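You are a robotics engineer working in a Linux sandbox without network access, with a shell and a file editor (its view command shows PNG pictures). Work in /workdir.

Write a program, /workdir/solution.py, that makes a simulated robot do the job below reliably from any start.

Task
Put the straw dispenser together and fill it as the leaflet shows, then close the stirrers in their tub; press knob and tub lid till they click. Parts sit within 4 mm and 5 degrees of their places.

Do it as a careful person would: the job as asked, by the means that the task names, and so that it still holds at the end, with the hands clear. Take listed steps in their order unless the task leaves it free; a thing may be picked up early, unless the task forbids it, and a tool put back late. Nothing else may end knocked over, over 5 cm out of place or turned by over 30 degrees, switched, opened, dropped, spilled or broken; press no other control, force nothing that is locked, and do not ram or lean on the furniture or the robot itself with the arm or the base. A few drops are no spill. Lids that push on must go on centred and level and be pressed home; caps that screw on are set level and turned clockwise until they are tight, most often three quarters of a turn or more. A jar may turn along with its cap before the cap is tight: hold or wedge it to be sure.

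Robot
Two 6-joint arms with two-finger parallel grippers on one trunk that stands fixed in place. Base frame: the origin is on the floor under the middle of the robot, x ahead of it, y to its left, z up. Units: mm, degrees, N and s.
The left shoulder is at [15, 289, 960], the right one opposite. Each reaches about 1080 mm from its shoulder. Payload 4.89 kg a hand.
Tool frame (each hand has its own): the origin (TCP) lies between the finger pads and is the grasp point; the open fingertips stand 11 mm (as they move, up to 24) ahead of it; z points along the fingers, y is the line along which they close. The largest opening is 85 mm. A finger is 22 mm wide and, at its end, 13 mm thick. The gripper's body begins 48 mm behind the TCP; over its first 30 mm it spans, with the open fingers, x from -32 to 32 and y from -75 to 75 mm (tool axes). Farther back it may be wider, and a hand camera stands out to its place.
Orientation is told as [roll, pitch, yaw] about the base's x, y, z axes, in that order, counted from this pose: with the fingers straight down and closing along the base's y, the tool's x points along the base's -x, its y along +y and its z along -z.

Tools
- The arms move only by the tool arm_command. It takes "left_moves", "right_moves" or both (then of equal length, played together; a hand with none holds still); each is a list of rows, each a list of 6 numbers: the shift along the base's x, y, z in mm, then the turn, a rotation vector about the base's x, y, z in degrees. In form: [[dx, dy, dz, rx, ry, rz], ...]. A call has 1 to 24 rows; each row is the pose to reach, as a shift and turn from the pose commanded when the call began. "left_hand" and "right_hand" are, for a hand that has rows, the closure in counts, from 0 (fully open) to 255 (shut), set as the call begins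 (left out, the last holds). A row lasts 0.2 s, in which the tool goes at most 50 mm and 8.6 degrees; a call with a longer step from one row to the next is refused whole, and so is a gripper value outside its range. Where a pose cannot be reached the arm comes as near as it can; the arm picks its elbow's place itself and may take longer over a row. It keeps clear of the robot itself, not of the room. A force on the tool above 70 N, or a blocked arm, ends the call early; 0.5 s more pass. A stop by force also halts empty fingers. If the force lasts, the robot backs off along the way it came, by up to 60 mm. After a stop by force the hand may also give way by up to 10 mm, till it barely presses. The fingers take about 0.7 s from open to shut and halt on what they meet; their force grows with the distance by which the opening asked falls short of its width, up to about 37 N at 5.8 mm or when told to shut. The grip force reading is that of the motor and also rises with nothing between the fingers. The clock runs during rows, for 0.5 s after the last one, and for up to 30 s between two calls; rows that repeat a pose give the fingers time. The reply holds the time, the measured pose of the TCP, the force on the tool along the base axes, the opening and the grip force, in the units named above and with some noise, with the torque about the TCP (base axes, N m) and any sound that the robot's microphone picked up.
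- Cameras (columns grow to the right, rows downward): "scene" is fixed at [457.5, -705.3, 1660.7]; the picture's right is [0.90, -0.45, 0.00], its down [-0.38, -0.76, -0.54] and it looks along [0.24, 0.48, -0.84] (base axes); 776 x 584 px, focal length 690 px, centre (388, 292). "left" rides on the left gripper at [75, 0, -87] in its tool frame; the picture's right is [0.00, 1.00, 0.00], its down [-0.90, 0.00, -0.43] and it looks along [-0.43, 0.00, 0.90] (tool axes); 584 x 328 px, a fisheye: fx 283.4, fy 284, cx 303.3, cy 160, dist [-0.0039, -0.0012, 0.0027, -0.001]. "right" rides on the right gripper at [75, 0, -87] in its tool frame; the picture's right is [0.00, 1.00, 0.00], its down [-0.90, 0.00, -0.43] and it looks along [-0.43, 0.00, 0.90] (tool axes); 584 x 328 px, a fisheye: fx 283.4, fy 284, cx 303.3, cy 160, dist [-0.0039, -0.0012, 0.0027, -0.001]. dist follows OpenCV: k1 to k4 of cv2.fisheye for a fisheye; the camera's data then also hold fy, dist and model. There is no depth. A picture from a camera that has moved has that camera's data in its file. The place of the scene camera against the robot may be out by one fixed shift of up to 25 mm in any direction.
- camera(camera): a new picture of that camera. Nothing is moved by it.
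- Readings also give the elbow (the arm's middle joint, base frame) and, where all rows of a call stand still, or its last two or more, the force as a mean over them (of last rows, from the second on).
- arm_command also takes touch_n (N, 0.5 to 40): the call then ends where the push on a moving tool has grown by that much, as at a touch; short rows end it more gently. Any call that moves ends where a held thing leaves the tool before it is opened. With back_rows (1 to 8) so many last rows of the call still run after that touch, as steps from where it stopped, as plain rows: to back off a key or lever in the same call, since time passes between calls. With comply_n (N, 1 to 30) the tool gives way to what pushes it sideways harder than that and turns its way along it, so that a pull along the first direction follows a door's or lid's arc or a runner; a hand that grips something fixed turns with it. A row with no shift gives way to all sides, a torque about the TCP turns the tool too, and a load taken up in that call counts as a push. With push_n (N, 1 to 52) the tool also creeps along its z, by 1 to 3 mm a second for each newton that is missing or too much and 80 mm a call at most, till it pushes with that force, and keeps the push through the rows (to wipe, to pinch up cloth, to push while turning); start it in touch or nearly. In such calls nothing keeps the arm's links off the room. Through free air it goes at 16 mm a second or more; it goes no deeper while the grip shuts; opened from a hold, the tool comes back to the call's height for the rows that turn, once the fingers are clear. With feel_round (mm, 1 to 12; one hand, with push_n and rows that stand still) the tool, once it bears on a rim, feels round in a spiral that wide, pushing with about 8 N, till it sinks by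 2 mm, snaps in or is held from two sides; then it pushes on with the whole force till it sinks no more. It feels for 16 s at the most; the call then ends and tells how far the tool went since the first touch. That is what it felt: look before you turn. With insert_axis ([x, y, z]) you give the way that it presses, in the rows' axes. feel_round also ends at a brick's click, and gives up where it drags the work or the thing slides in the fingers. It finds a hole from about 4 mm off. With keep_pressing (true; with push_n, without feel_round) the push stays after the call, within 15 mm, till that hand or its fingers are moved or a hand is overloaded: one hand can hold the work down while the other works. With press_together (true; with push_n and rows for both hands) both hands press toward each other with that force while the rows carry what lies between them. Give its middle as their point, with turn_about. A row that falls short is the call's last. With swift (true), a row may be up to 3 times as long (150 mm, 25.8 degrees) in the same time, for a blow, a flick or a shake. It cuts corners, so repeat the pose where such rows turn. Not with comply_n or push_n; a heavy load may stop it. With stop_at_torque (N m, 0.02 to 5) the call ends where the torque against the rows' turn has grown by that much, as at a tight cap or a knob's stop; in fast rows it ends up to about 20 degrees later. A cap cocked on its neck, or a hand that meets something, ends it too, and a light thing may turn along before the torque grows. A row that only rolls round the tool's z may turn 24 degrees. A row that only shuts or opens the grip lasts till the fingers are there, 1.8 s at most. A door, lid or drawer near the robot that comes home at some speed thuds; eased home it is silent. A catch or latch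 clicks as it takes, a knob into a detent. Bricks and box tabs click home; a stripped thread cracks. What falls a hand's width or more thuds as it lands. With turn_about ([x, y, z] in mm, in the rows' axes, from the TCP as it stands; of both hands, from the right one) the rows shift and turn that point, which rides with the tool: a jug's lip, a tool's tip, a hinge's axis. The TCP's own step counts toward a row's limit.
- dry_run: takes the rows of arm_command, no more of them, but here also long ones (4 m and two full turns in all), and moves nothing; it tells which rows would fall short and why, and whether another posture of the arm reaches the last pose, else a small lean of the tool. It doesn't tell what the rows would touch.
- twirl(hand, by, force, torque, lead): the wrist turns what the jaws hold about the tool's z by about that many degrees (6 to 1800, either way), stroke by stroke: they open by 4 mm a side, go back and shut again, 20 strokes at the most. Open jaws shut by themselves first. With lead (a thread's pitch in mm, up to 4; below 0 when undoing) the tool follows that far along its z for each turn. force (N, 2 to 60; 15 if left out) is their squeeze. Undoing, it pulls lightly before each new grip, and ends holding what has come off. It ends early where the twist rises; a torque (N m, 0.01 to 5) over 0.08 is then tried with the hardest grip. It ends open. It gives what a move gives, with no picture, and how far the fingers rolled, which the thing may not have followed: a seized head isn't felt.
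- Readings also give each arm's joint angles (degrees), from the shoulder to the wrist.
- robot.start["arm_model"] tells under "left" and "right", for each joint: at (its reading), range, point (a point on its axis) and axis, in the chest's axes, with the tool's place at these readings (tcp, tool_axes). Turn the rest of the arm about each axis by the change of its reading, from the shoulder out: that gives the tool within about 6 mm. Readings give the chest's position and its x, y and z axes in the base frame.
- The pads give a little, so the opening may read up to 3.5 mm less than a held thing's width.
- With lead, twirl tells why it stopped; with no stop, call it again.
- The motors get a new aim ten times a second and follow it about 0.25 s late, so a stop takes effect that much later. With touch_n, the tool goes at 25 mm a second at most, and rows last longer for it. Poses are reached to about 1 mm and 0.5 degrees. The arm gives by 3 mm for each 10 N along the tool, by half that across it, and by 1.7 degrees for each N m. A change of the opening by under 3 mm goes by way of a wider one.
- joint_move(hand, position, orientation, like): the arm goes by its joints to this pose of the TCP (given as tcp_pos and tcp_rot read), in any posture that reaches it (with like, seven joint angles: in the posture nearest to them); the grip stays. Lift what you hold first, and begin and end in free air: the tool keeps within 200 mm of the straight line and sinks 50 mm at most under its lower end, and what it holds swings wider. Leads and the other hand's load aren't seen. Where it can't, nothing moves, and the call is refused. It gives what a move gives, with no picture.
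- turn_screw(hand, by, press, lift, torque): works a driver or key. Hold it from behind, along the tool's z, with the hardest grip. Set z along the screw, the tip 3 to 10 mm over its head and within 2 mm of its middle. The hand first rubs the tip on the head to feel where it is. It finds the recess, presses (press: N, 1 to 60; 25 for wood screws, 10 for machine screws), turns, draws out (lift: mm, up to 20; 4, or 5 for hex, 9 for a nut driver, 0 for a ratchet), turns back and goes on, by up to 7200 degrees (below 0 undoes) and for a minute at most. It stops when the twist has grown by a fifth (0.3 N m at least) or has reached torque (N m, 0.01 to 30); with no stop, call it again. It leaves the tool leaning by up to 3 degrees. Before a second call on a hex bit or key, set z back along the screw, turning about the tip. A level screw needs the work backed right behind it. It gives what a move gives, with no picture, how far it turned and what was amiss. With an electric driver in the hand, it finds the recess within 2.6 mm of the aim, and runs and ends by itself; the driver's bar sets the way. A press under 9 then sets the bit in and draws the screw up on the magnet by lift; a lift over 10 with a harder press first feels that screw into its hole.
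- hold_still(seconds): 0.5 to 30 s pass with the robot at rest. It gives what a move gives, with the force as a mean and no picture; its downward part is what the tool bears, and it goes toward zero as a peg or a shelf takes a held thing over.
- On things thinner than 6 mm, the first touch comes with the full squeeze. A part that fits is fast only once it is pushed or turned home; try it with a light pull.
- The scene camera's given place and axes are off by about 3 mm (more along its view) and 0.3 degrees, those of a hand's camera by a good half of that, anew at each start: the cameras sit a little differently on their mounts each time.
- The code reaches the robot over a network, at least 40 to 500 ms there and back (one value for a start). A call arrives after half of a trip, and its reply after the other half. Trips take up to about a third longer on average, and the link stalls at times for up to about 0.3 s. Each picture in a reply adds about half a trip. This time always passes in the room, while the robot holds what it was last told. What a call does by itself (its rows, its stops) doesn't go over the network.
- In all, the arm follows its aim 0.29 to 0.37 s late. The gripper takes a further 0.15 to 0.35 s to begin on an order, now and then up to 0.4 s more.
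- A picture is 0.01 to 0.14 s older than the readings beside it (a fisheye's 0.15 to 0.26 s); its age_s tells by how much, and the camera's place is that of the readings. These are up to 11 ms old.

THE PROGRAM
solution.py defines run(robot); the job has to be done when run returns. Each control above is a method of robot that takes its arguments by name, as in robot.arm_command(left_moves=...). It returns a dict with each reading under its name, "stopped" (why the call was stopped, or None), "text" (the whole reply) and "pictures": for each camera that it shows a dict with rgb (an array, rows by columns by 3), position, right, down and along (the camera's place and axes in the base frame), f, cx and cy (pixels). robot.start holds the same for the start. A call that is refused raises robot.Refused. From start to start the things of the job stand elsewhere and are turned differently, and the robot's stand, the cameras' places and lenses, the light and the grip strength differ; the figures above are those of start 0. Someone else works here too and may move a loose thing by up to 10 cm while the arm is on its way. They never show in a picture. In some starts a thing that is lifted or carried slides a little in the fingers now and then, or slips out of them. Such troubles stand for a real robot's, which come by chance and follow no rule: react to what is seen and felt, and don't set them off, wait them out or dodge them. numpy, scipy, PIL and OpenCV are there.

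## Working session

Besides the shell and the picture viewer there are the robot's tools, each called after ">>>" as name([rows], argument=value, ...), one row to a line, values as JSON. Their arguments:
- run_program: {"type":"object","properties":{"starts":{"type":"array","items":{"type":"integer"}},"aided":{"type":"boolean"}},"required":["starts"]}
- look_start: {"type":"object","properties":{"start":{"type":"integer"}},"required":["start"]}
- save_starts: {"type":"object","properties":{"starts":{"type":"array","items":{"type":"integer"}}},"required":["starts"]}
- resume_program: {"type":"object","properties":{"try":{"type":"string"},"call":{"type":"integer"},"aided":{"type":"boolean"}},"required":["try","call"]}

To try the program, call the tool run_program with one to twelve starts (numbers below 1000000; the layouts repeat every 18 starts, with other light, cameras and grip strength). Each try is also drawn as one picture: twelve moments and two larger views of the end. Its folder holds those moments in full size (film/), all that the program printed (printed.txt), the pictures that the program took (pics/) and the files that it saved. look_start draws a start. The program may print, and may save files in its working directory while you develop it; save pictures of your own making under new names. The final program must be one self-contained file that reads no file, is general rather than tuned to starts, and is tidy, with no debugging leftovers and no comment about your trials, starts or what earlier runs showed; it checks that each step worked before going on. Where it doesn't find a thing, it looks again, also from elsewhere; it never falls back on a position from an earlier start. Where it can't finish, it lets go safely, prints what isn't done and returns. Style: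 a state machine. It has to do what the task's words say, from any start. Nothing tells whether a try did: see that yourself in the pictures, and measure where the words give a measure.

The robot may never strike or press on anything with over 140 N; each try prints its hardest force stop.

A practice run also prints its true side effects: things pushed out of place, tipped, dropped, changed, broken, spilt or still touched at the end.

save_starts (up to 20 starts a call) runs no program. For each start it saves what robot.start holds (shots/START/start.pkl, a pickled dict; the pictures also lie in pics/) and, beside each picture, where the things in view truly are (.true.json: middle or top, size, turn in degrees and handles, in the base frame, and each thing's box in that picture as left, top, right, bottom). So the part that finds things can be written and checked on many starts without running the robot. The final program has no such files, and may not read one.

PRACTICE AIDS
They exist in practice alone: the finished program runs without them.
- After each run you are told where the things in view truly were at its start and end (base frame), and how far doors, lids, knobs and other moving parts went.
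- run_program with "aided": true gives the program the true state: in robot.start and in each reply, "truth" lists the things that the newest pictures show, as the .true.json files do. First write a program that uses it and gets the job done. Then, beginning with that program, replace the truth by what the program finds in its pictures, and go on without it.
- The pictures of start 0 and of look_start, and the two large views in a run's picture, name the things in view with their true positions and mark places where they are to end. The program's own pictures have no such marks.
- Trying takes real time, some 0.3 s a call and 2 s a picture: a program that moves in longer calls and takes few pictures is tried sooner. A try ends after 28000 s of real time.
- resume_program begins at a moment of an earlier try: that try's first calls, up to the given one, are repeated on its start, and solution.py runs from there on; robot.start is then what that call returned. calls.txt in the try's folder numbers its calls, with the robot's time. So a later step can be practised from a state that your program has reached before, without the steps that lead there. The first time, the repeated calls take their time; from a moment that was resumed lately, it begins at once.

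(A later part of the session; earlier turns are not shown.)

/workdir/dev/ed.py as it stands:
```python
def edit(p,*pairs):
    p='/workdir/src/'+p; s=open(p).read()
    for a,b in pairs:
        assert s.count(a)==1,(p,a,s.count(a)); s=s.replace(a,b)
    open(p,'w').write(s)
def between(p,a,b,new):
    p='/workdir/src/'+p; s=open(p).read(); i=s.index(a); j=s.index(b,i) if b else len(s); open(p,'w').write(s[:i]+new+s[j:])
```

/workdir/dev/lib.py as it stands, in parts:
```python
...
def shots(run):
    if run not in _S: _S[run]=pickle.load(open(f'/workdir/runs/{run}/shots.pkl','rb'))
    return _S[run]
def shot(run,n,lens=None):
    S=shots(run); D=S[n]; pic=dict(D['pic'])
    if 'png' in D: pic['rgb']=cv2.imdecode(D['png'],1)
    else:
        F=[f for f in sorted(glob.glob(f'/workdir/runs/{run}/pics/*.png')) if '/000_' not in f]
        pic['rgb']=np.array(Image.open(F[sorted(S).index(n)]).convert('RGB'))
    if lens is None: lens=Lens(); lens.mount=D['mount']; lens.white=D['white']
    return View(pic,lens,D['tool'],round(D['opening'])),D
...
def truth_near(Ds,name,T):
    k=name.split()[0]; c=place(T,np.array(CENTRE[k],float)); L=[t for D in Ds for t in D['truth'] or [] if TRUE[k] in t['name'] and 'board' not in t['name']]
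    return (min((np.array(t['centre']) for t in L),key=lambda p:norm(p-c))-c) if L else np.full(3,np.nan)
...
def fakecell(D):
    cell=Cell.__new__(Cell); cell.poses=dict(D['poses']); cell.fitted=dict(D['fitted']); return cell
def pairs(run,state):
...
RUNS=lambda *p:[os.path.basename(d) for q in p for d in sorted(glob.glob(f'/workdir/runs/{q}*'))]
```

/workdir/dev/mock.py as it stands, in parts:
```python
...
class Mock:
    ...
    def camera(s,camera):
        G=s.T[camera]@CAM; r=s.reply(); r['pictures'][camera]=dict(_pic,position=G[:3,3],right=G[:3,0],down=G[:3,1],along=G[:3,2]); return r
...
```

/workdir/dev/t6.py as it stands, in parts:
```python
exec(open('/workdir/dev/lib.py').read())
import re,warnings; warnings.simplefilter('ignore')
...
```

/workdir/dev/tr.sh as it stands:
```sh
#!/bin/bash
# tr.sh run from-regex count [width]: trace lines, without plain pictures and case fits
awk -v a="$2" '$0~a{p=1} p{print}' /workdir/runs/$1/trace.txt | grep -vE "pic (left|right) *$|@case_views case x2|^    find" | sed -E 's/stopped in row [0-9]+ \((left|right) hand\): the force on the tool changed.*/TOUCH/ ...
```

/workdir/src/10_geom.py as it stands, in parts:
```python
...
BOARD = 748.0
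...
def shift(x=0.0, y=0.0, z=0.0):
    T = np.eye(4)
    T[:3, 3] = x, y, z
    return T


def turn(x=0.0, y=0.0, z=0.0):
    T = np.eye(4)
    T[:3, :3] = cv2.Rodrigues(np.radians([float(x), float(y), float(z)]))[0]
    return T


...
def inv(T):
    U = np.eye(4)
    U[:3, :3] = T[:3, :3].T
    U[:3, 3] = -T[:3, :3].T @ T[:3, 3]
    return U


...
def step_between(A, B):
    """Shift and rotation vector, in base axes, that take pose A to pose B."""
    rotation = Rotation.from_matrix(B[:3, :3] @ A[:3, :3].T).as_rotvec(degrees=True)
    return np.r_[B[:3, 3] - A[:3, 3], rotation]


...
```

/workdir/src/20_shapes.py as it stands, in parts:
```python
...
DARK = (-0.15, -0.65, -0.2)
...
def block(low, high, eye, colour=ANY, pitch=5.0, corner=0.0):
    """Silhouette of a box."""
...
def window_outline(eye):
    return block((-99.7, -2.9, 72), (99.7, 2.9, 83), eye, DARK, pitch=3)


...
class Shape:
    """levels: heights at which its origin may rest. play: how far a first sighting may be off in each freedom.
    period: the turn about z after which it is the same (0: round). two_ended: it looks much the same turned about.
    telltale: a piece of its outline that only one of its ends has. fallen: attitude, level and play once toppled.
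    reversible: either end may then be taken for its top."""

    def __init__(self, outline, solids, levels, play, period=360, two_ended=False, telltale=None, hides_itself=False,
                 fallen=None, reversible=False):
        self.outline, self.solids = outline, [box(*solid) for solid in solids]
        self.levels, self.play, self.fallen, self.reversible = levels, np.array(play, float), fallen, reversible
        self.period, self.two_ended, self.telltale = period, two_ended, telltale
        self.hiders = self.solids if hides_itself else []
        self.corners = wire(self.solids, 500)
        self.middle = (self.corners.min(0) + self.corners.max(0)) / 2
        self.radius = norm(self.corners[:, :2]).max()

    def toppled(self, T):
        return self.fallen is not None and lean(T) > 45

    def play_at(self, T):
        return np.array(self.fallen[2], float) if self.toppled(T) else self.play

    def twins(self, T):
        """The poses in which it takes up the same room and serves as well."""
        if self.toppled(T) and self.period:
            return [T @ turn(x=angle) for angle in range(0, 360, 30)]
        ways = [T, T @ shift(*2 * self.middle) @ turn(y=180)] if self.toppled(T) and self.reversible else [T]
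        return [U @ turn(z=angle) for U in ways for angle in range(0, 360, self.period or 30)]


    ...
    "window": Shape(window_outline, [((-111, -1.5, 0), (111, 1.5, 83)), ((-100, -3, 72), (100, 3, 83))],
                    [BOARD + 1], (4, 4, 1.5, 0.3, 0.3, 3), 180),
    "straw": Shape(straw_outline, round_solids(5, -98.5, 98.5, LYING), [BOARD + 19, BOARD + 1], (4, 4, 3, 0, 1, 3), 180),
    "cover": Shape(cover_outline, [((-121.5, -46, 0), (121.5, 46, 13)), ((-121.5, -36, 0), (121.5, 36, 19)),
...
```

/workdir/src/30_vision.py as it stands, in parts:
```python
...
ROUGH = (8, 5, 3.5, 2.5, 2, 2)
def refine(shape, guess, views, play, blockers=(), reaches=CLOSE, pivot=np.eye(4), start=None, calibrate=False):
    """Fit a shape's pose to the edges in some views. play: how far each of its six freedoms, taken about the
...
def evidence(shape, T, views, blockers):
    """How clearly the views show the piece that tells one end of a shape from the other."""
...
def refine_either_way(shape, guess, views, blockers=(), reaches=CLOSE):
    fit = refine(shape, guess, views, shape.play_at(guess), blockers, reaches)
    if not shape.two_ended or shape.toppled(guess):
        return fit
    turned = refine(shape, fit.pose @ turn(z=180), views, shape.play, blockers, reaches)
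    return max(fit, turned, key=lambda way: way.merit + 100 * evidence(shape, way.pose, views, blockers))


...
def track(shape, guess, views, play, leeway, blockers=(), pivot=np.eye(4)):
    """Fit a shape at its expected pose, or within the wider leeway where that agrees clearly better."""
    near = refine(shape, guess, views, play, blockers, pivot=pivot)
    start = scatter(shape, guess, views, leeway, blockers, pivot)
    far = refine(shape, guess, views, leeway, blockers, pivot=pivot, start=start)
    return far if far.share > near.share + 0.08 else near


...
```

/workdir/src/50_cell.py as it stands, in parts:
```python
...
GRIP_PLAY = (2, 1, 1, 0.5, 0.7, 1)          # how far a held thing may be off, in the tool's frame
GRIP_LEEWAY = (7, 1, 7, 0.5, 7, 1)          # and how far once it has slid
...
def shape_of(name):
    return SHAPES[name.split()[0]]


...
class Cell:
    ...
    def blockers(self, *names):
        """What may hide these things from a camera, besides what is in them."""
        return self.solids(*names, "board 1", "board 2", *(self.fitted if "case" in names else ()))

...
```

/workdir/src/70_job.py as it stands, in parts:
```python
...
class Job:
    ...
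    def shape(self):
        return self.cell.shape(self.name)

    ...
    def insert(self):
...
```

```bash
cd /workdir && for d in runs/021_* runs/022_*; do echo "-- $d"; awk '/^== insert window/{getline; print; next} /^== check window/{c=1} c&&/T-case|^check window/{print} /^== choose straw/{c=0}' $d/trace.txt | sed -E 's/stopped in row [0-9]+ \((left|right) hand\): the force on the tool changed/TOUCH/' | cut -c1-170 | head -12; done; dev/tr.sh 022_start39 '== pick window n252' 40 150 | grep -A3 "insert window"
```

```text
-- runs/021_start19
  149 t336 l22T [0.2 -18.0 39.9|-0.1 -0.0 -0.0] F[0.4 0.3 1.4] M[-2  3 -1] o5.8 g42.1 TOUCH by as much as was asked; the 
  153 pic left  T-case [  0.5 -17.6  82. ] yaw 1 tilt 0
  154 pic right  T-case [  0.5 -17.6  82. ] yaw 1 tilt 0
check window [0.0 0.1 -0.1|0.0 -0.3 -0.3] 0.54
-- runs/021_start31
-- runs/021_start40
  142 t328 l22T [0.1 -17.6 39.7|0.1 0.0 0.1] F[-0.3  0.2  0.9] M[ 3  1 15] o5.3 g41.3 TOUCH by as much as was asked; the 
  145 pic left  T-case [  0.2 -17.2  82. ] yaw 0 tilt 0
  146 pic right  T-case [  0.2 -17.2  82. ] yaw 0 tilt 0
check window [0.1 -0.2 -1.2|-0.2 -0.2 0.2] 0.78
-- runs/021_start41
  128 t288 l22T [0.2 -18.0 39.2|0.2 -0.1 0.1] F[0.7 0.5 4.2] M[  4 -12   7] o5.7 g22.5
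  132 pic left  T-case [ -0.7 -18.2  82. ] yaw -0 tilt 0
  133 pic right  T-case [ -0.7 -18.2  82. ] yaw -0 tilt 0
check window [0.1 -0.3 -0.9|-0.1 -0.1 0.1] 0.77
-- runs/021_start42
  136 t348 l22T [0.3 -17.3 39.8|0.1 -0.2 0.2] F[-1.3 -2.6  5.8] M[-7  7 -4] o5.6 g36.8
  140 pic left  T-case [  0.5 -17.3  82. ] yaw -0 tilt 0
  141 pic right  T-case [  0.5 -17.3  82. ] yaw -0 tilt 0
check window [0.1 0.3 -0.4|0.4 -0.1 0.0] 0.6
-- runs/021_start43
  124 t292 r22T [0.6 -17.7 39.6|0.2 0.1 -0.0] F[ 0.4 -1.5 -0.5] M[ 0 -6  1] o5.6 g27.8 TOUCH by as much as was asked; the
  127 pic right  T-case [  0.8 -17.5  82. ] yaw 0 tilt 0
  128 pic left  T-case [  0.8 -17.5  82. ] yaw 0 tilt 0
check window [-4.0 -2.3 5.6|-6.3 -0.2 0.0] 0.84
  131 pic right  T-case [  0.8 -17.4  82. ] yaw 0 tilt 0
check window [0.4 -0.0 -1.2|-0.3 0.0 -0.1] 0.63
-- runs/022_start31
  166 t427 l22T [-0.2 -18.0 39.7|0.0 -0.0 -0.1] F[ 1.   0.7 -0.1] M[ -1 -18   2] o5.5 g34.8 TOUCH by as much as was asked; the 
  170 pic left  T-case [ -0.3 -17.1  82. ] yaw -0 tilt 0
  171 pic right  T-case [ -0.3 -17.1  82. ] yaw -0 tilt 0
check window [0.0 0.1 -1.0|0.1 -0.2 -0.3] 0.68
-- runs/022_start36
  151 t383 r22T [-0.6 -17.3 39.9|-0.0 -0.1 -0.2] F[-0.1 -0.2 -0.1] M[-1  8  3] o5.5 g38.4 TOUCH by as much as was asked; the
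  155 pic right  T-case [ -0.8 -17.3  82. ] yaw -0 tilt 0
  156 pic left  T-case [ -0.8 -17.3  82. ] yaw -0 tilt 0
check window [0.2 0.1 -0.4|-0.1 0.4 0.2] 0.59
-- runs/022_start38
  148 t333 l22T [0.3 -17.1 123.3|-0.1 0.2 0.2] F[ 1.4  0.6 -0.6] M[-3  3 -1] o6.3 g34.1 TOUCH by as much as was asked; the c
  154 t341 l22T [1.1 -17.9 122.1|0.1 0.4 0.1] F[-0.6  0.4 -1.3] M[ 1  3 -2] o6.3 g34.0 TOUCH by as much as was asked; the c
  159 t347 l22T [-0.7 -17.5 121.4|-0.2 0.6 0.1] F[-0.2 -0.2 -1.1] M[0 2 0] o6.3 g34.4 TOUCH by as much as was asked; the c
  165 t355 l22T [-0.3 -18.7 121.4|-0.1 0.6 0.1] F[ 0.6  0.2 -0.6] M[-1  0 -5] o6.3 g34.2 TOUCH by as much as was asked; the c
  170 t362 l22T [-1.1 -17.0 121.8|0.1 0.3 -0.0] F[-0.2  0.  -0.5] M[ 1  1 -2] o6.3 g34.7 TOUCH by as much as was asked; the c
  192 t414 l22T [0.6 -17.3 39.3|0.1 -0.0 0.1] F[0.4 0.4 0.6] M[ 0  4 -1] o5.7 g34.1 TOUCH by as much as was asked; the 
  196 pic left  T-case [  1.2 -18.5  82. ] yaw -0 tilt 0
  197 pic right  T-case [  1.2 -18.5  82. ] yaw -0 tilt 0
check window [0.6 0.1 -0.3|0.3 -0.6 -0.6] 0.55
-- runs/022_start39
  202 t525 l22T [1.8 -16.5 44.3|0.1 -0.8 -0.1] F[-0.5 -0.1  0.3] M[ 2  5 -2] o5.7 g29.8 TOUCH by as much as was asked; the 
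  265 t685 l22T [2.1 -16.6 45.1|0.3 -0.4 0.0] F[-0.2  0.3  0.7] M[ 1 10 -2] o5.8 g30.1 TOUCH by as much as was asked; the 
  329 t852 r22T [0.7 -16.3 43.9|0.3 -0.6 -0.1] F[-0.2  0.3  0.8] M[3 8 0] o5.7 g30.4 TOUCH by as much as was asked; the
-- runs/022_start44
  144 t380 l22T [0.2 -17.3 39.9|0.3 -0.0 0.1] F[ 0.5 -0.5 -0.1] M[  1 -13   2] o5.7 g24.8 TOUCH by as much as was asked; the 
  148 pic left  T-case [ -0.4 -17.7  82. ] yaw 0 tilt 0
  149 pic right  T-case [ -0.4 -17.7  82. ] yaw 0 tilt 0
check window [0.1 0.2 -0.7|-0.0 -0.5 -0.8] 0.71
-- runs/022_start52
== insert window n264 t680
 265 t685 l22T [2.1 -16.6 45.1|0.3 -0.4 0.0] F[-0.2 0.3 0.7] M[ 1 10 -2] o5.8 g30.1 TOUCH
!! TROUBLE it caught 4.2 mm short of its seat
== recover window n265 t685
```

```bash
cd /workdir && sed -n 198,206p runs/022_start39/calls.txt | cut -c1-200; grep -n "T-case" runs/022_start39/trace.txt | head; cat > dev/peek.py <<'EOF'
import numpy as np, cv2
def run(robot):
    for side in ('left','right'):
        r=robot.camera(camera=side)
        cv2.imwrite(f'peek_{side}.png',r['pictures'][side]['rgb'][...,::-1])
        for t in r['truth']:
            if any(w in t['name'] for w in('window','case','grooved','knob')): print(side,t)
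    print(r['text'])
EOF
cp dev/peek.py solution.py
```

```text
198 512.9 s camera
199 517.3 s arm_command
200 518.9 s arm_command
201 520.5 s arm_command
202 525.4 s arm_command
203 529.2 s arm_command
204 529.6 s camera
205 530.2 s camera
206 532.4 s camera
113:  80 pic right  T-case [ -0.3 -30.3  16. ] yaw 0 tilt 0
114:  81 pic left  T-case [ -0.3 -30.3  16. ] yaw 0 tilt 0
164:  109 pic right  T-case [ 5.5  0.4 44. ] yaw -90 tilt 90
165:  110 pic left  T-case [ 5.5  0.4 44. ] yaw -90 tilt 90
269:  180 pic right  T-case [130.5  -0.8  45. ] yaw 91 tilt 90
270:  181 pic left  T-case [130.5  -0.8  45. ] yaw 91 tilt 90
```

>>> resume_program(try="022_start39", call=202, aided=true)

```text
start 39: the program ran to its end; ended at 521 s after 2 calls; force stops 0; side effects: station window is still touched; picture: runs/023_start39/film.png
truly, at the start (base frame, mm): dispenser case middle [770.0, -112.0, 802.0], turned 158.0 degrees; jumbo straw middle [784.0, -395.0, 767.0], turned -180.0 degrees; jumbo straw middle [753.0, -395.0, 767.0], turned -180.0 degrees; jumbo straw middle [722.0, -395.0, 767.0], turned -180.0 degrees; jumbo straw middle [691.0, -395.0, 767.0], turned -180.0 degrees; straw trough middle [897.0, -395.0, 756.0], turned -90.0 degrees; grooved roller middle [826.0, -395.0, 766.0], turned 0.0 degrees; dispenser window middle [796.0, 242.0, 790.0], turned -88.0 degrees; dispenser cover middle [982.0, 258.0, 769.0], turned -21.0 degrees; slim stirrer tub middle [713.0, 328.0, 807.0], turned -54.0 degrees; stirrer bundle middle [686.0, 239.0, 805.0], turned -88.0 degrees; roller knob middle [644.0, -395.0, 765.0], turned 0.0 degrees; slim tub lid middle [629.0, 309.0, 754.0], turned -163.0 degrees; straw parts board middle [775.0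, -395.0, 753.0], turned -90.0 degrees; tub parts board middle [781.0, 242.0, 755.0], turned -88.0 degrees
truly, at the end (base frame, mm): dispenser case middle [687.0, -69.0, 802.0], turned -81.0 degrees; jumbo straw middle [781.0, -395.0, 767.0], turned 180.0 degrees; jumbo straw middle [750.0, -395.0, 767.0], turned 180.0 degrees; jumbo straw middle [719.0, -395.0, 767.0], turned -180.0 degrees; jumbo straw middle [687.0, -395.0, 767.0], turned 0.0 degrees; straw trough middle [665.0, -118.0, 756.0], turned -81.0 degrees; grooved roller middle [697.0, -118.0, 784.0], turned -171.0 degrees; dispenser window middle [682.0, -135.0, 851.0], turned -80.0 degrees; dispenser cover middle [982.0, 258.0, 769.0], turned -21.0 degrees; slim stirrer tub middle [713.0, 328.0, 807.0], turned -54.0 degrees; stirrer bundle middle [686.0, 239.0, 805.0], turned -88.0 degrees; roller knob middle [718.0, -245.0, 784.0], turned 10.0 degrees; slim tub lid middle [629.0, 309.0, 754.0], turned -163.0 degrees; straw parts board middle [773.0, -395.0, 753.0], turned -90.0 degrees; tub parts board middle [781.0, 242.0, 755.0], turned -88.0 degrees; dispenser leaflet middle [1065.0, -92.0, 873.0], turned -90.0 degrees
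left {'name': 'dispenser case', 'centre': [687.0, -69.0, 802.0], 'size': [330.0, 126.0, 125.0], 'yaw': -81.0, 'tilt': 0, 'foot_top_z': [740.0, 865.0]}
left {'name': 'grooved roller', 'centre': [697.0, -118.0, 784.0], 'size': [29.0, 30.0, 256.0], 'yaw': -171.0, 'tilt': 90, 'foot_top_z': [767.0, 802.0]}
left {'name': 'dispenser window', 'centre': [682.0, -135.0, 851.0], 'size': [222.0, 6.0, 83.0], 'yaw': -80.0, 'tilt': 36, 'foot_top_z': [752.0, 950.0]}
left {'name': 'roller knob', 'centre': [718.0, -245.0, 784.0], 'size': [30.0, 30.0, 24.0], 'yaw': 10.0, 'tilt': 90, 'foot_top_z': [766.0, 803.0]}
right {'name': 'dispenser case', 'centre': [687.0, -69.0, 802.0], 'size': [330.0, 126.0, 125.0], 'yaw': -81.0, 'tilt': 0, 'foot_top_z': [740.0, 865.0]}
right {'name': 'grooved roller', 'centre': [697.0, -118.0, 784.0], 'size': [29.0, 30.0, 256.0], 'yaw': -171.0, 'tilt': 90, 'foot_top_z': [767.0, 802.0]}
right {'name': 'dispenser window', 'centre': [682.0, -135.0, 851.0], 'size': [222.0, 6.0, 83.0], 'yaw': -80.0, 'tilt': 36, 'foot_top_z': [752.0, 950.0]}
right {'name': 'roller knob', 'centre': [718.0, -245.0, 784.0], 'size': [30.0, 30.0, 24.0], 'yaw': 10.0, 'tilt': 90, 'foot_top_z': [766.0, 803.0]}
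taken
```

```bash
cd /workdir && dev/tr.sh 022_start38 '== locate window' 34 150; grep -n "find window" runs/022_start38/trace.txt | head -3
```

```text
== locate window n129 t291
 132 pic left T-lying [16.8 -1.6 39.2] yaw -180 tilt 0
 locate window x2 d[6.9 -2.0 -1.7|0 0.0 0.0] share 0.90
 plan left 47 [-27.1 0.0 85.2|0.0 -15.0 0.0] 0
== pick window n134 t302
 135 t307 l16 [-401.2 129.2 138.2|0.2 -15.2 2.9] F[-0. 0.3 0.2] M[ 1 -1 -2] o26.5 g0.1
 136 pic left T-lying [ 9.9 0.4 40.9] yaw -180 tilt 0
 pick window x1 d[-0.1 1.1 -0.1|0 0 -0.1] share 0.86
 pick window x3 d[-0.4 0.7 -2.5|-0.2 -0.2 -0.1] share 0.84
 137 t308 l3 [-401.3 130.6 135.1|0.2 -15.2 3.0] F[-0.2 -0.8 -0.5] M[-4 0 2] o26.5 g0.0
 138 t310 l3 [-401.0 129.4 135.0|-0.6 -15.3 3.2] F[0.1 0.1 0.6] M[ 1 -1 2] o26.5 g0.0
 139 t311 l3 [-401.1 129.6 135.5|0.2 -15.2 3.0] F[-0. 0.3 -1.4] M[-2 0 1] o26.5 g0.0
 140 t314 l12T [-389.1 130.0 92.1|0.2 -15.2 3.0] F[ 0.4 -0.3 0.9] M[ 0 0 -1] o26.5 g0.1
 141 t316 l3 [-389.1 129.9 92.2|0.1 -15.2 2.9] F[-0.2 -0.6 -0.2] M[ 0 -3 -6] o6.3 g34.5
 142 t318 l6 [-361.8 131.4 40.9|0.2 -0.2 3.1] F[-0.4 -0.9 -1.1] M[ 3 4 -1] o6.3 g34.4
== carry window n142 t318
 143 t322 l20 [-0.1 -17.0 133.2|0.1 -0.2 0.1] F[-0.7 -0. -0.5] M[ 5 3 -3] o6.3 g34.4
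== align window n143 t322
 144 pic left T-inhand [-9.4 0.3 42.9] yaw 0 tilt 0
 145 t328 r23 [124.2 -86.9 262.7|-0.1 -46.1 149.9] F[-1.3 1. -0.1] M[-3 -2 1] o85.3 g0.0
 146 pic right T-inhand [-9.4 0.3 42.9] yaw 0 tilt 0
 track window x2 d[-0.3 1.1 1.1|0 0.1 0.3] share 0.83
 track window x2 d[-4.4 1.0 1.2|0 0.1 0.3] share 0.88
 147 t332 l3 [-0.2 -17.2 133.2|0.1 -0.1 0.2] F[-0.2 0.4 -1.4] M[-3 -2 1] o6.3 g34.2
 slid [-0.1 1.0 -1.2|0 0.1 -0.3] obs [124.8 -87.9 262.7|0 -46.1 149.7]
== insert window n147 t332
 148 t333 l22T [0.3 -17.1 123.3|-0.1 0.2 0.2] F[ 1.4 0.6 -0.6] M[-3 3 -1] o6.3 g34.1 TOUCH
!! TROUBLE it caught 82.8 mm short of its seat
== recover window n148 t333
 149 t335 l4 [-0.1 -17.4 132.3|0 0.2 -0.3] F[ 0.5 0.7 -0.8] M[0 1 0] o6.3 g34.1
== carry window n149 t335
 150 pic left T-inhand [-9.9 -1. 41.6] yaw -1 tilt 2
 track window x2 d[-5.4 0.2 -0.3|0.0 2.0 0.0] share 0.84
 track window x2 d[-3.3 0.2 -0.2|0 2.3 0.1] share 0.81
23:    find window [843.3 245.2 750.8|-0.0 -0.1 92.8]0.77 [705.4 481.1 749.4|-0.1 0.1 75.4]0.13
214:    find window [844.5 262.4 748.7|-0.1 0.1 92.8]0.98
313:    find window [844.8 256.9 748.5|-0.0 -0.2 92.9]0.99
```

```bash
cd /workdir && grep -H -E "MOVED|left the tool|has left the fingers|has moved|not where" runs/02[12]*/trace.txt runs/01[679]*/trace.txt | sed -E 's/runs\///; s/\/trace.txt//' | cut -c1-200; dev/tr.sh 022_start52 '== pick case' 30 170
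```

```text
021_start19:  52 pic right  MOVED dispenser case [-48.   5.   0.] T-lying [-0.2  0.5  9.2] yaw -0 tilt 7
021_start31:!! TROUBLE it is not where it was
021_start43:  3 pic right  MOVED fresh cartridge [ 0. 74.  0.]
021_start43:  5 pic right  MOVED fresh cartridge [  0. -74.   0.]
022_start31:  98 t254 r6 [155.4 -271.1 59.8|-0.1 0.5 -36.5] F[ 0.1 -0.1  0.7] M[-1  7 -3] o17.4 g0.1 stopped in row 6 (right hand): the held thing left the tool; the commanded pose is now the
022_start31:!! TROUBLE the right arm was stopped: stopped in row 6 (right hand): the held thing left the tool; the commanded pose is now the measured one
022_start36:  54 pic right  MOVED dispenser case [ 6. 51.  0.] T-lying [-6.2  0.7  3.4] yaw 0 tilt 3
022_start38:  52 pic right  MOVED dispenser case [-97.   3.   0.] T-lying [-0.2  0.9  7. ] yaw -180 tilt 3
022_start39:  52 pic right  MOVED dispenser case [-81.  34.   0.] T-lying [1.7 3.1 7.4] yaw -180 tilt 0
022_start39:  122 t326 r6 [260.7 -100.1 59.2|0.1 0.3 -10.1] F[0.9 0.5 0.3] M[0 3 2] o17.9 g0.0 stopped in row 6 (right hand): the held thing left the tool; the commanded pose is now the
022_start39:!! TROUBLE the right arm was stopped: stopped in row 6 (right hand): the held thing left the tool; the commanded pose is now the measured one
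022_start39:!! TROUBLE the window has moved
022_start39:!! TROUBLE the window has moved
022_start39:!! TROUBLE the window is not where it was
022_start44:  52 pic left  MOVED dispenser case [  9. -16.   0.] T-lying [-0.3  1.2 10.5] yaw -0 tilt 5
022_start52:!! TROUBLE the case has moved
022_start52:  112 pic right  MOVED dispenser case [-93.  11.   0.] T-lying [ 0.4 -0.9  9.6] yaw -180 tilt 3
022_start52:!! TROUBLE it is not where it was
016_start19:  123 pic right  MOVED dispenser case [0. 7. 0.] T-inhand [3.1 0.7 3.5] yaw -48 tilt 71
019_start31:  154 t381 l18 [-161.4 169.8 146.6|0.3 0.1 -22.9] F[-0.  -0.2  0. ] M[-2 -4 -4] o0.0 g28.0 stopped in row 10 (left hand): the held thing left the tool; the commanded pose is now the
019_start31:!! TROUBLE the left arm was stopped: stopped in row 10 (left hand): the held thing left the tool; the commanded pose is now the measured one
019_start31:!! TROUBLE it is not where it was
019_start31:!! TROUBLE it is not where it was
019_start31:  293 t698 l6 [-212.3 298.3 41.3|1.8 -0.0 -45.2] F[-0.5  0.2 -1.1] M[2 1 2] o11.8 g0.0 stopped in row 6 (left hand): the held thing left the tool; the commanded pose is now the 
019_start31:!! TROUBLE the left arm was stopped: stopped in row 6 (left hand): the held thing left the tool; the commanded pose is now the measured one
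== pick case n39 t102
 40 t107 r16 [-19.4 54.7 155.2|0.1 -0.1 -179.7] F[-0.1 -0.1 -0.1] M[ 2 1 -1] o26.4 g0.0
 41 pic right T-lying [-43.3 -0.6 62. ] yaw 0 tilt 0
 pick case x1 d[-0.3 0.0 0|0.0 0.0 0.1] share 0.78
 pick case x3 d[0 0 0.0|0.0 0 0.0] share 0.81
 42 t109 r3 [-19.9 53.8 156.0|-0.1 0.1 179.9] F[-0. -0.4 -0.4] M[-2 0 -2] o26.4 g0.0
 43 t110 r3 [-19.1 54.2 156.3|-0.1 0.1 179.9] F[ 0.7 -0.1 -0.2] M[-4 1 5] o26.4 g0.0
 44 t114 r12T [-18.7 53.4 111.2|-0.1 0.1 179.9] F[ 0.6 -0.1 -0.6] M[-1 -2 1] o26.4 g0.0
 45 t116 r3 [-18.7 54.9 111.1|-0.3 0.1 -180.0] F[0.3 4.7 0.4] M[ 5 -19 3] o4.3 g30.5
 46 t117 r4 [725.6 -52.4 759.7|0.4 0.0 -178.4] F[ 0.6 -5.9 0.1] M[-10 -4 12] o4.3 g30.9
== carry case n46 t117
 47 t123 r24 [648.0 -71.6 777.1|0.1 0.1 -93.6] F[ -0.3 0.7 -12.8] M[ -7 -43 2] o4.3 g30.7
 48 t124 r5 [648.1 -73.8 760.9|-0.1 0.1 -90.0] F[ 4.5 -0.8 -5.6] M[ -6 -18 -1] o4.3 g30.9
== insert case n48 t124
 49 t126 r8T [648.2 -73.7 760.5|-0.5 0.2 -90.0] F[ 0.5 -0.7 -9.8] M[ -2 -15 -1] o4.3 g31.4 TOUCH
!! TROUBLE it caught 20.1 mm short of its seat
== recover case n49 t126
 50 t127 r3 [648.3 -73.7 760.4|-0.5 0.2 -90.0] F[-0.9 0.3 -7.4] M[-3 -7 0] o4.3 g31.1
== carry case n50 t127
 51 t129 r8T [647.9 -73.7 760.6|-0.7 0.2 -90.0] F[ 0.2 0.8 -7.8] M[-10 -23 -3] o4.3 g30.7 TOUCH
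!! TROUBLE it caught 20.0 mm short of its seat
== recover case n51 t129
 52 t130 r3 [648.3 -73.7 760.4|-0.5 0.2 -90.0] F[ 3.5 2.2 -8.6] M[-5 -9 2] o4.3 g30.8
== carry case n52 t130
 53 t131 r8T [647.6 -73.8 760.7|-0.8 0.2 -90.1] F[ 0. 2. -7.7] M[-11 -25 -3] o4.3 g30.9 TOUCH
!! TROUBLE it caught 19.9 mm short of its seat
== recover case n53 t131
 54 t133 r3 [648.0 -74.0 760.7|-0.8 0.2 -90.1] F[-4. -1.4 -4.5] M[ 3 -2 -1] o4.3 g31.2
== carry case n54 t133
 55 t134 r8T [649.1 -73.4 760.8|-0.8 0.3 -90.1] F[ -1.8 -0.4 -10.7] M[ 20 -27 17] o4.3 g30.5 TOUCH
```

```bash
cd /workdir && for r in 022_start36 022_start38 022_start44; do dev/tr.sh $r '== pick case' 16 150 | tail -8; done; dev/tr.sh 022_start52 '== pick case' 200 150 | sed -n '31,45p'; grep -n "== pick case" runs/022_start52/trace.txt; sed -n 47,52p runs/022_start52/calls.txt; grep -E "^  (49|51) " runs/022_start52/trace.txt
```

```text
 45 t121 r11T [-19.2 54.1 112.2|-0.1 -0.2 -0.3] F[-0. -0.9 -0.8] M[-4 1 -4] o26.5 g0.1
 46 t122 r3 [-19.5 54.7 112.0|0.2 0.3 -0.2] F[-1.2 1.8 0.6] M[ 7 -16 6] o4.1 g37.5
 47 t124 r4 [800.8 -222.8 756.6|0.3 0.0 2.6] F[ 0.9 -0.9 -13.8] M[42 -2 -1] o4.1 g37.5
== carry case n47 t124
 48 t130 r24 [733.0 -237.7 797.0|-0.2 -0.1 -80.2] F[ 0.7 -0.7 -13.4] M[ 5 -45 1] o4.1 g38.1
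 49 t135 r19 [734.1 -209.7 757.4|0.1 -0.1 -135.5] F[ 0.8 0.5 -13.6] M[-33 -34 1] o4.1 g37.7
== insert case n49 t135
 50 t137 r8T [733.5 -208.2 740.8|-0.6 0.2 -135.5] F[-1. -0.7 -8.2] M[-43 20 -9] o4.1 g37.9 TOUCH
 45 t112 r4 [770.1 -48.1 758.0|0.2 0.0 150.0] F[ -0.4 -0.6 -13.5] M[-37 27 5] o4.2 g33.2
== carry case n45 t112
 46 t117 r24 [709.3 -79.6 778.0|-0.2 -0.2 -124.6] F[ 0.5 -0.4 -13. ] M[-26 -33 0] o4.2 g33.1
 47 t121 r13 [712.9 -109.5 757.4|0.1 0 -90.1] F[ 0.5 -0.1 -13.7] M[ -3 -44 2] o4.2 g33.3
== insert case n47 t121
 48 t123 r8T [712.6 -109.1 740.8|-0.6 0.0 -90.1] F[ -0.6 0.4 -11.4] M[-17 -32 -4] o4.2 g33.1 TOUCH
== release case n48 t123
 49 t125 r3 [713.1 -109.1 740.7|-0.4 0.0 -90.0] F[-0.7 -0.8 -0.1] M[-2 -3 3] o22.0 g0.2
 46 t131 l4 [708.8 -0.1 757.4|0.2 0.0 -15.2] F[ -0.8 1. -13.1] M[ 42 -12 1] o3.8 g22.6
== carry case n46 t131
 47 t135 l14 [704.2 -40.4 757.0|0.0 0.0 -51.3] F[ 0. -0.3 -13.1] M[ 22 -36 0] o3.8 g23.6
== insert case n47 t135
 48 t138 l8T [703.4 -40.5 740.8|-0.8 0.2 -51.3] F[-1.6 1. -9.2] M[ 7 -47 -1] o3.8 g22.9 TOUCH
== release case n48 t138
 49 t140 l3 [703.7 -40.3 740.8|-0.7 0.2 -51.3] F[-0.6 0.7 0.5] M[ 0 -4 -1] o22.1 g0.0
 50 t142 l7 [-19.2 52.2 155.8|0 0 0] F[0.4 0.5 0.1] M[ 2 -1 4] o22.1 g0.2
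!! TROUBLE it caught 20.5 mm short of its seat
== recover case n55 t134
 56 t136 r3 [649.6 -73.6 760.5|-0.4 0.2 -90.1] F[ 4.2 -2.3 -6.1] M[ 2 -11 2] o4.3 g31.8
== carry case n56 t136
 57 t137 r8T [649.0 -73.8 761.1|-0.6 0.2 -90.1] F[ 2.2 -1.2 -9.7] M[ -8 -30 0] o4.3 g30.8 TOUCH
!! TROUBLE it caught 20.4 mm short of its seat
== recover case n57 t137
 58 t138 r3 [649.1 -72.2 760.6|-0.5 0.2 -89.9] F[-0.9 -4.4 -7.4] M[ 3 -10 9] o4.3 g31.2
== put_back case n58 t138
 59 t144 r24 [721.6 -50.0 761.8|0.3 -0.6 -175.2] F[-0.4 -1.3 -2.4] M[ 33 -6 116] o20.5 g33.7
 60 t145 r3 [722.9 -49.8 762.1|0.3 -0.7 -176.6] F[-3.7 0.1 -0.5] M[ -1 0 118] o20.5 g33.9
 61 t146 r7T [719.7 -50.7 762.6|0.3 -1.5 -175.1] F[-1.8 -1.6 -5.5] M[-15 1 89] o18.4 g33.4 TOUCH
 62 t149 r3 [719.4 -51.2 763.0|0.4 -1.4 -175.0] F[ 0.3 0.6 -0.4] M[ 1 0 -4] o25.2 g0.1
 63 t151 r7 [-18.5 54.3 154.9|0.3 -0.4 178.5] F[0.3 0.2 0.4] M[-3 -1 -2] o25.2 g0.0
== choose case n63 t151
46:== pick case n39 t102 cpu68
136:== pick case n99 t238 cpu151
47 122.7 s arm_command
48 124.5 s arm_command
49 126.0 s arm_command
50 127.3 s arm_command
51 128.7 s arm_command
52 130.1 s arm_command
  49 t126 r8T [648.2 -73.7 760.5|-0.5 0.2 -90.0] F[ 0.5 -0.7 -9.8] M[ -2 -15  -1] o4.3 g31.4 stopped in row 4 (right hand): the force on the tool changed by as much as was asked; the 
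  51 t129 r8T [647.9 -73.7 760.6|-0.7 0.2 -90.0] F[ 0.2  0.8 -7.8] M[-10 -23  -3] o4.3 g30.7 stopped in row 4 (right hand): the force on the tool changed by as much as was asked; the 
```

```bash
cd /workdir && ls runs/022_start52/film | head -20; dev/tr.sh 022_start52 '== choose case n63' 12 150;  dev/tr.sh 022_start52 '== pick case n99' 22 150; sed -n 1,30p runs/022_start52/trace.txt | grep find | cut -c1-140
```

```text
00_0s.png
01_23s.png
02_75s.png
03_107s.png
04_138s.png
05_176s.png
06_265s.png
07_336s.png
08_419s.png
09_532s.png
10_683s.png
11_861s.png
== choose case n63 t151
 plan right 19 [-19.0 53.8 110.9|0.0 0 180.0] 0
== locate case n63 t151
 65 pic right T-lying [-14.4 -7.4 62. ] yaw 26 tilt 0
 locate case x2 d[-0.6 0.0 0|0.0 0.0 -0.1] share 0.25
!! TROUBLE the case has moved
== recover case n67 t157
 69 pic right T-lying [-43.5 -0.9 62. ] yaw -0 tilt 0
== arrange case n95 t202
 plan right 18 [-19.0 53.8 110.9|0.0 0 180.0] 0
== locate case n95 t202
 97 pic right T-lying [-43.4 -0.9 62. ] yaw -0 tilt 0
== pick case n99 t238
 100 t244 r15 [-19.6 53.3 155.6|0.0 0.3 -179.8] F[-0.4 -0.1 0.3] M[-5 3 -4] o25.6 g0.1
 101 pic right T-lying [-43.6 -0.3 62. ] yaw -0 tilt 0
 pick case x1 d[-0.7 0.3 0|0.0 0.0 -0.1] share 0.83
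 pick case x3 d[-0.1 0.1 0.0|0.0 0 0] share 0.71
 102 t246 r3 [-20.0 54.2 155.3|0.0 0.3 -179.8] F[ 0.1 -0.7 0. ] M[ 1 3 -1] o25.6 g0.2
 103 t247 r3 [-18.7 54.4 156.5|0.1 -0.2 -179.8] F[ 0.7 -0. 0. ] M[-1 0 0] o25.6 g0.0
 104 t250 r12T [-18.7 53.3 111.8|0.1 -0.2 -179.8] F[0.1 0.8 0.6] M[0 1 1] o25.6 g0.0
 105 t252 r3 [-18.4 55.1 111.8|-0.1 -0.2 -179.9] F[1.3 4.3 0.3] M[11 -6 1] o4.1 g31.2
 106 t254 r4 [701.1 -63.2 757.1|0.2 0.1 -151.8] F[ -0.3 0.2 -13.2] M[-42 -11 0] o4.1 g31.8
== carry case n106 t254
 107 t260 r22 [648.0 -71.9 758.1|0.1 0.2 -90.0] F[ -0.3 0.1 -13.5] M[ -2 -44 1] o4.1 g30.8
== insert case n107 t260
 108 t262 r8T [647.6 -73.1 740.3|-0.3 0.3 -90.1] F[ 3. -0.9 1.1] M[-1 -3 1] o4.1 g31.0
== release case n108 t262
 109 t265 r3 [646.8 -73.0 740.7|-0.7 0.3 -90.1] F[-0.5 -0.1 -0.2] M[ 2 -4 -1] o22.2 g0.0
 110 t267 r7 [-19.3 51.5 150.4|-0.7 0.1 180.0] F[-1. 0. -0.5] M[ 0 1 -4] o22.2 g0.1
== check case n110 t267
 111 t271 r16 [-90.2 -14.9 200.8|0.2 -0.3 -90.1] F[-0.3 -0.1 0. ] M[-1 3 0] o84.7 g0.0
 112 pic right MOVED dispenser case [-93. 11. 0.] T-lying [ 0.4 -0.9 9.6] yaw -180 tilt 3
 113 t273 r7 [40.1 -16.2 200.9|0.0 -0.2 -90.1] F[ 0. -0.1 -0.2] M[-2 3 -1] o84.7 g0.0
 114 pic right T-lying [ 0.4 -0.9 9.6] yaw -180 tilt 3
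    find board [775.4 -343.1 740.0|-0.0 0.0 0.1]0.77 [757.6 283.1 740.0|-0.0 0.0 0.4]0.65
    find case [724.1 -48.7 740.0|0.0 -0.0 -178.0]0.74 [922.6 -253.3 740.0|0.0 0.0 158.4]0.36
    find leaflet [964.5 -14.8 740.0|-0.0 -0.0 -0.9]0.72 [1099.1 -41.7 740.0|0.0 -0.0 -0.3]0.55
    find straw [783.8 -343.4 768.1|-0.0 -0.5 90.5]0.98 [753.2 -343.0 767.2|-0.0 -0.4 90.4]0.98 [722.1 -343.4 767.4|-0.0 -0.6 90.5]0.97 [691.
    find roller [826.0 -337.1 765.7|0.0 -0.5 -89.9]0.81 [976.6 -286.2 755.1|0.0 4.0 -14.6]0.50
    find knob [644.4 -342.9 765.7|-0.0 1.3 -90.5]0.72 [693.3 -427.0 753.2|0.0 3.0 179.0]0.44
    find trough [966.0 -299.7 746.8|6.5 -3.5 165.4]0.92 [737.5 -534.6 737.0|8.6 -0.8 0.3]0.31
    find cover [934.4 330.9 744.0|0.8 2.2 47.9]0.83 [640.4 284.3 744.0|4.2 -3.1 91.6]0.35
    find tub [658.3 411.2 744.4|0.1 -0.2 -0.0]0.87 [588.2 427.0 752.1|0.0 0.3 0.0]0.41
    find bundle [663.4 283.3 745.1|0.1 0.4 0.0]0.71 [738.7 439.9 748.5|0.0 0.0 0.0]0.24
    find lid [705.7 196.3 748.8|1.4 -0.3 -0.0]0.84 [594.9 421.4 742.1|-15.8 -7.7 1.1]0.48
    find window [774.3 283.4 745.1|-0.0 0.1 90.4]0.93 [535.2 78.4 748.8|0.0 0.0 89.6]0.47
```

>>> resume_program(try="022_start52", call=48, aided=true)

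```text
start 52: the program ran to its end; ended at 124 s after 2 calls; force stops 0; side effects: station case is still touched; picture: runs/024_start52/film.png
truly, at the start (base frame, mm): dispenser case middle [768.0, -48.0, 802.0], turned -178.0 degrees; jumbo straw middle [784.0, -345.0, 767.0], turned -180.0 degrees; jumbo straw middle [753.0, -345.0, 767.0], turned -180.0 degrees; jumbo straw middle [722.0, -345.0, 767.0], turned -180.0 degrees; jumbo straw middle [691.0, -345.0, 767.0], turned -180.0 degrees; straw trough middle [967.0, -301.0, 755.0], turned -15.0 degrees; grooved roller middle [826.0, -345.0, 766.0], turned 0.0 degrees; dispenser window middle [774.0, 287.0, 790.0], turned -90.0 degrees; dispenser cover middle [935.0, 335.0, 770.0], turned 48.0 degrees; slim stirrer tub middle [658.0, 414.0, 807.0], turned -80.0 degrees; stirrer bundle middle [664.0, 286.0, 805.0], turned -90.0 degrees; roller knob middle [644.0, -345.0, 765.0], turned 0.0 degrees; slim tub lid middle [707.0, 198.0, 754.0], turned 130.0 degrees; straw parts board middle [775.0, -345.0, 753.0], turned -90.0 degrees; tub parts board middle [759.0, 287.0, 755.0], turned -90.0 degrees
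truly, at the end (base frame, mm): dispenser case middle [647.0, -31.0, 803.0], turned -90.0 degrees; jumbo straw middle [784.0, -345.0, 767.0], turned -180.0 degrees; jumbo straw middle [753.0, -345.0, 767.0], turned -180.0 degrees; jumbo straw middle [722.0, -345.0, 767.0], turned -180.0 degrees; jumbo straw middle [691.0, -345.0, 767.0], turned -180.0 degrees; straw trough middle [967.0, -301.0, 755.0], turned -15.0 degrees; grooved roller middle [826.0, -345.0, 766.0], turned 0.0 degrees; dispenser window middle [774.0, 287.0, 790.0], turned -90.0 degrees; dispenser cover middle [935.0, 335.0, 770.0], turned 48.0 degrees; slim stirrer tub middle [658.0, 414.0, 807.0], turned -80.0 degrees; stirrer bundle middle [664.0, 286.0, 805.0], turned -90.0 degrees; roller knob middle [644.0, -345.0, 765.0], turned 0.0 degrees; slim tub lid middle [707.0, 198.0, 754.0], turned 130.0 degrees; straw parts board middle [775.0, -345.0, 753.0], turned -90.0 degrees; dispenser leaflet middle [1057.0, -16.0, 873.0], turned -91.0 degrees; tub parts board middle [759.0, 287.0, 755.0], turned -90.0 degrees
left {'name': 'dispenser case', 'centre': [647.0, -31.0, 803.0], 'size': [330.0, 126.0, 125.0], 'yaw': -90.0, 'tilt': 0, 'foot_top_z': [740.0, 866.0]}
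left {'name': 'grooved roller', 'centre': [826.0, -345.0, 766.0], 'size': [29.0, 30.0, 256.0], 'yaw': 0.0, 'tilt': 90, 'foot_top_z': [751.0, 782.0]}
left {'name': 'dispenser window', 'centre': [774.0, 287.0, 790.0], 'size': [222.0, 6.0, 83.0], 'yaw': -90.0, 'tilt': 0, 'foot_top_z': [748.0, 831.0]}
left {'name': 'roller knob', 'centre': [644.0, -345.0, 765.0], 'size': [30.0, 30.0, 24.0], 'yaw': 0.0, 'tilt': 90, 'foot_top_z': [747.0, 783.0]}
right {'name': 'dispenser case', 'centre': [647.0, -31.0, 803.0], 'size': [330.0, 126.0, 125.0], 'yaw': -90.0, 'tilt': 0, 'foot_top_z': [740.0, 866.0]}
right {'name': 'grooved roller', 'centre': [826.0, -345.0, 766.0], 'size': [29.0, 30.0, 256.0], 'yaw': 0.0, 'tilt': 90, 'foot_top_z': [751.0, 782.0]}
right {'name': 'dispenser window', 'centre': [774.0, 287.0, 790.0], 'size': [222.0, 6.0, 83.0], 'yaw': -90.0, 'tilt': 0, 'foot_top_z': [748.0, 831.0]}
right {'name': 'roller knob', 'centre': [644.0, -345.0, 765.0], 'size': [30.0, 30.0, 24.0], 'yaw': 0.0, 'tilt': 90, 'foot_top_z': [747.0, 783.0]}
taken
```

```bash
cd /workdir && cp -r src /tmp/src_022 && cat > /tmp/e.py <<'EOF'
import sys; sys.path.insert(0,'/workdir/dev')
from ed import *
edit('20_shapes.py',
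('''    return block((-99.7, -2.9, 72), (99.7, 2.9, 83), eye, DARK, pitch=3)
''','''    """Only the dark bar at its top shows well; its short ends get as much say as they need."""
    coarse, fine = (block((-99.7, -2.9, 72), (99.7, 2.9, 83), eye, DARK, pitch) for pitch in (3, 1))
    return np.vstack([coarse[coarse[:, 3] > 0.5], fine[fine[:, 3] < 0.5]])
'''),
('''    period: the turn about z after which it is the same (0: round). two_ended: it looks much the same turned about.
    telltale: a piece of its outline that only one of its ends has. fallen: attitude, level and play once toppled.
    reversible: either end may then be taken for its top."""

    def __init__(self, outline, solids, levels, play, period=360, two_ended=False, telltale=None, hides_itself=False,
                 fallen=None, reversible=False):
''','''    period: the turn about z after which it is the same (0: round). two_ended: it looks much the same turned about.
    telltale: a piece of its outline that only one of its ends has. slim: it looks much the same shifted along itself.
    fallen: attitude, level and play once toppled. reversible: either end may then be taken for its top."""

    def __init__(self, outline, solids, levels, play, period=360, two_ended=False, telltale=None, slim=False,
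                 hides_itself=False, fallen=None, reversible=False):
'''),
('''        self.hiders = self.solids if hides_itself else []
''','''        self.lookalikes = [turn(z=180)] * two_ended + [shift(x) for x in (-15, -7, 7, 15)] * slim
        self.hiders = self.solids if hides_itself else []
'''),
('''[BOARD + 1], (4, 4, 1.5, 0.3, 0.3, 3), 180),''','''[BOARD + 1], (4, 4, 1.5, 0.3, 0.3, 3), 180, slim=True),'''),
('''[BOARD + 19, BOARD + 1], (4, 4, 3, 0, 1, 3), 180),''','''[BOARD + 19, BOARD + 1], (4, 4, 3, 0, 1, 3), 180,
                   slim=True),'''))
edit('30_vision.py',
('''    fit = refine(shape, guess, views, shape.play_at(guess), blockers, reaches)
    if not shape.two_ended or shape.toppled(guess):
        return fit
    turned = refine(shape, fit.pose @ turn(z=180), views, shape.play, blockers, reaches)
    return max(fit, turned, key=lambda way: way.merit + 100 * evidence(shape, way.pose, views, blockers))
''','''    """The best of the fits from a guess and from the poses that look much like it."""
    fits = [refine(shape, guess, views, shape.play_at(guess), blockers, reaches)]
    for T in () if shape.toppled(guess) else shape.lookalikes:
        fits.append(refine(shape, fits[0].pose @ T, views, shape.play, blockers, reaches))
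    return max(fits, key=lambda fit: fit.merit + 100 * evidence(shape, fit.pose, views, blockers))
'''))
EOF
python3 /tmp/e.py && cat > dev/q.py <<'EOF'
exec(open('/workdir/dev/lib.py').read())
for run in RUNS('021','022'):
    S=shots(run)
    for kind in ('window','straw'):
      ns=[n for n,d in S.items() if d['state']=='locate' and d['name'].startswith(kind)]
      out=[]
      for a,b in zip(ns[::2],ns[1::2]):
        (v,D),(w,E)=shot(run,a),shot(run,b); cell=fakecell(D); name=D['name']; sh=shape_of(name); T=cell.poses[name]
        es=[]
        for dx in (0,-17,11):
            f=refine_either_way(sh,T@shift(dx),[v,w],cell.blockers(name),ROUGH); es.append((truth_near([D,E],name,f.pose)@f.pose[:3,:3])[0])
        out.append('%s %.2f'%(np.round(es,1),f.share))
      print(run[-2:],kind,*out[:4])
EOF
OMP_NUM_THREADS=1 python3 dev/q.py
```

```text
19 window [-0.8 -1.  -1. ] 0.98
19 straw [0.4 0.3 0.3] 0.99 [0.3 0.4 0.4] 0.99 [-0.4 -0.2 -0.3] 0.99 [-0.1  0.1  0.1] 0.99
31 window
31 straw
40 window [-0.2 -0.2 -0.2] 0.97
40 straw [0.9 0.7 0.8] 0.99 [ 0.1 -0.1 -0. ] 0.99 [0.7 0.6 0.7] 0.99 [0.4 0.3 0.4] 0.99
41 window [-0. -0.  0.] 0.99
41 straw [0.5 0.4 0.6] 0.99 [-0.1 -0.1 -0.1] 0.99 [1.1 1.1 1.1] 0.99 [0.6 0.6 0.7] 0.99
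42 window [-0.1 -0.1 -0.1] 0.98
42 straw [-0.3 -0.1 -0.2] 0.99 [0.1 0.1 0.1] 0.99 [-0.5 -0.5 -0.5] 0.99 [-0.1 -0.  -0.1] 0.99
43 window [0.1 0.1 0.1] 0.99
43 straw [0.6 0.6 0.6] 0.99 [0.3 0.2 0.3] 0.99 [0.6 0.6 0.6] 0.99 [0.1 0.1 0.1] 0.99
31 window [-0.5 -0.5 -0.5] 0.98
31 straw [0.5 0.4 0.5] 0.99 [0.4 0.3 0.4] 0.99 [0.2 0.1 0.2] 0.99 [0.3 0.3 0.4] 0.99
36 window [0.3 0.3 0.3] 0.98
36 straw [-0.6 -0.7 -0.6] 0.99 [0.4 0.4 0.4] 0.99 [-0.4 -0.5 -0.4] 0.99 [0.5 0.4 0.4] 0.99
38 window [-0.3  8.5 -0.4] 0.97 [0.7 0.7 0.7] 0.99
38 straw [-0.2 -0.3 -0.3] 0.99 [-0.1 -0.1 -0.1] 0.99 [-1.1 -1.1 -1.1] 0.99 [-0.9 -1.  -0.9] 0.99
39 window [-0.4 -0.4 -0.4] 0.99 [71.9 89.  67.1] 0.58 [-0.4 -0.3 -0.4] 0.99 [ 87.6 104.9  77.6] 0.54
39 straw
44 window [0.4 0.4 0.4] 0.98
44 straw [-0.5 -0.5 -0.5] 0.99 [-0.  -0.2 -0.1] 0.99 [-0.6 -0.7 -0.6] 0.99 [-0.8 -0.9 -1. ] 0.98
52 window
52 straw
```

```bash
cd /workdir && cat > dev/q.py <<'EOF'
exec(open('/workdir/dev/lib.py').read())
import time
for run in RUNS('022_start38','022_start39'):
    for n,cell,V,D,E in pairs(run,'align'):
        name=D['name']
        if name!='window': continue
        sh=shape_of(name); G=D['tool']@inv(D['grasp']); bl=cell.blockers(); o=[]
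        for lee in (GRIP_LEEWAY,(10,1,10,0.5,25,1),(4,1,4,0.5,25,1)):
            f=track(sh,G,V,GRIP_PLAY,lee,bl,D['grasp']); e=truth_near([D,E],name,f.pose)@cell.poses['case'][:3,:3]
            o.append(f'{e.round(1)} p{step_between(G,f.pose)[3:]@cell.poses["case"][:3,1]:.0f} {f.share:.2f} |')
        print(run[-2:],n,*o)
EOF
OMP_NUM_THREADS=1 python3 dev/q.py
```

```text
38 144 [-8.9 -0.8  0.2] p0 0.73 | [-8.9 -0.8  0.2] p0 0.73 | [-8.9 -0.8  0.2] p0 0.73 |
38 150 [-4.8 -1.2  0.5] p2 0.80 | [-4.8 -1.2  0.5] p2 0.80 | [-4.8 -1.2  0.5] p2 0.80 |
38 156 [-5.5 -0.9  0.1] p2 0.82 | [-5.5 -0.9  0.1] p2 0.82 | [-5.5 -0.9  0.1] p2 0.82 |
38 161 [-4.  -0.7  0.4] p2 0.77 | [-4.  -0.7  0.4] p2 0.77 | [-4.  -0.7  0.4] p2 0.77 |
38 167 [-2.8 -1.3  0. ] p2 0.81 | [-2.8 -1.3  0. ] p2 0.81 | [-2.8 -1.3  0. ] p2 0.81 |
38 188 [ 0.4 -1.4  0.7] p0 0.84 | [ 0.4 -1.4  0.7] p0 0.84 | [ 0.4 -1.4  0.7] p0 0.84 |
39 196 [ 0.1 -0.2  1.2] p0 0.85 | [ 0.1 -0.2  1.2] p0 0.85 | [ 0.1 -0.2  1.2] p0 0.85 |
39 204 [15.6  1.  14.5] p-5 0.23 | [30.5 -1.3 18.3] p25 0.26 | [-2.8 -0.  -0.6] p-33 0.60 |
39 206 [16.4  1.1 16.4] p-4 0.21 | [30.  -1.1 18.2] p25 0.26 | [-2.9 -0.1 -1.1] p-34 0.57 |
39 208 [15.6  1.4 14.4] p-5 0.24 | [25.8  0.1 19.1] p23 0.26 | [10.7 -0.3 22.8] p-0 0.13 |
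39 210 [16.5  1.2 16.3] p-4 0.21 | [29.1 -0.8 18.1] p25 0.27 | [-2.7  0.5 -0.2] p-33 0.58 |
39 260 [-0.8 -0.8  0.5] p3 0.84 | [-0.8 -0.8  0.4] p3 0.84 | [-0.8 -0.8  0.5] p3 0.86 |
39 267 [11.7 -0.3 21.8] p0 0.18 | [11.7 -0.3 21.8] p0 0.18 | [27.5 -2.7 26.8] p21 0.29 |
39 269 [12.1 -0.3 22.9] p0 0.17 | [12.1 -0.3 22.9] p0 0.17 | [12.1 -0.3 22.9] p0 0.17 |
39 271 [12.2 -0.3 21.8] p0 0.17 | [12.2 -0.3 21.8] p0 0.17 | [30.  -4.1 27. ] p22 0.28 |
39 323 [-0.9 -0.2  0.8] p1 0.94 | [-0.9 -0.2  0.8] p1 0.94 | [-0.9 -0.2  0.8] p1 0.94 |
39 331 [10.6 -0.5 21.8] p1 0.13 | [-2.7 -0.6  0.8] p-34 0.75 | [-2.8 -0.7  0.9] p-34 0.74 |
39 333 [ 9.5 -0.5 21.8] p1 0.14 | [-2.6 -0.6  1. ] p-34 0.75 | [-2.7 -0.6  1. ] p-34 0.74 |
39 335 [ 9.8 -0.4 21.9] p1 0.11 | [-2.6 -0.6  1. ] p-34 0.74 | [-2.7 -0.7  0.9] p-34 0.74 |
```

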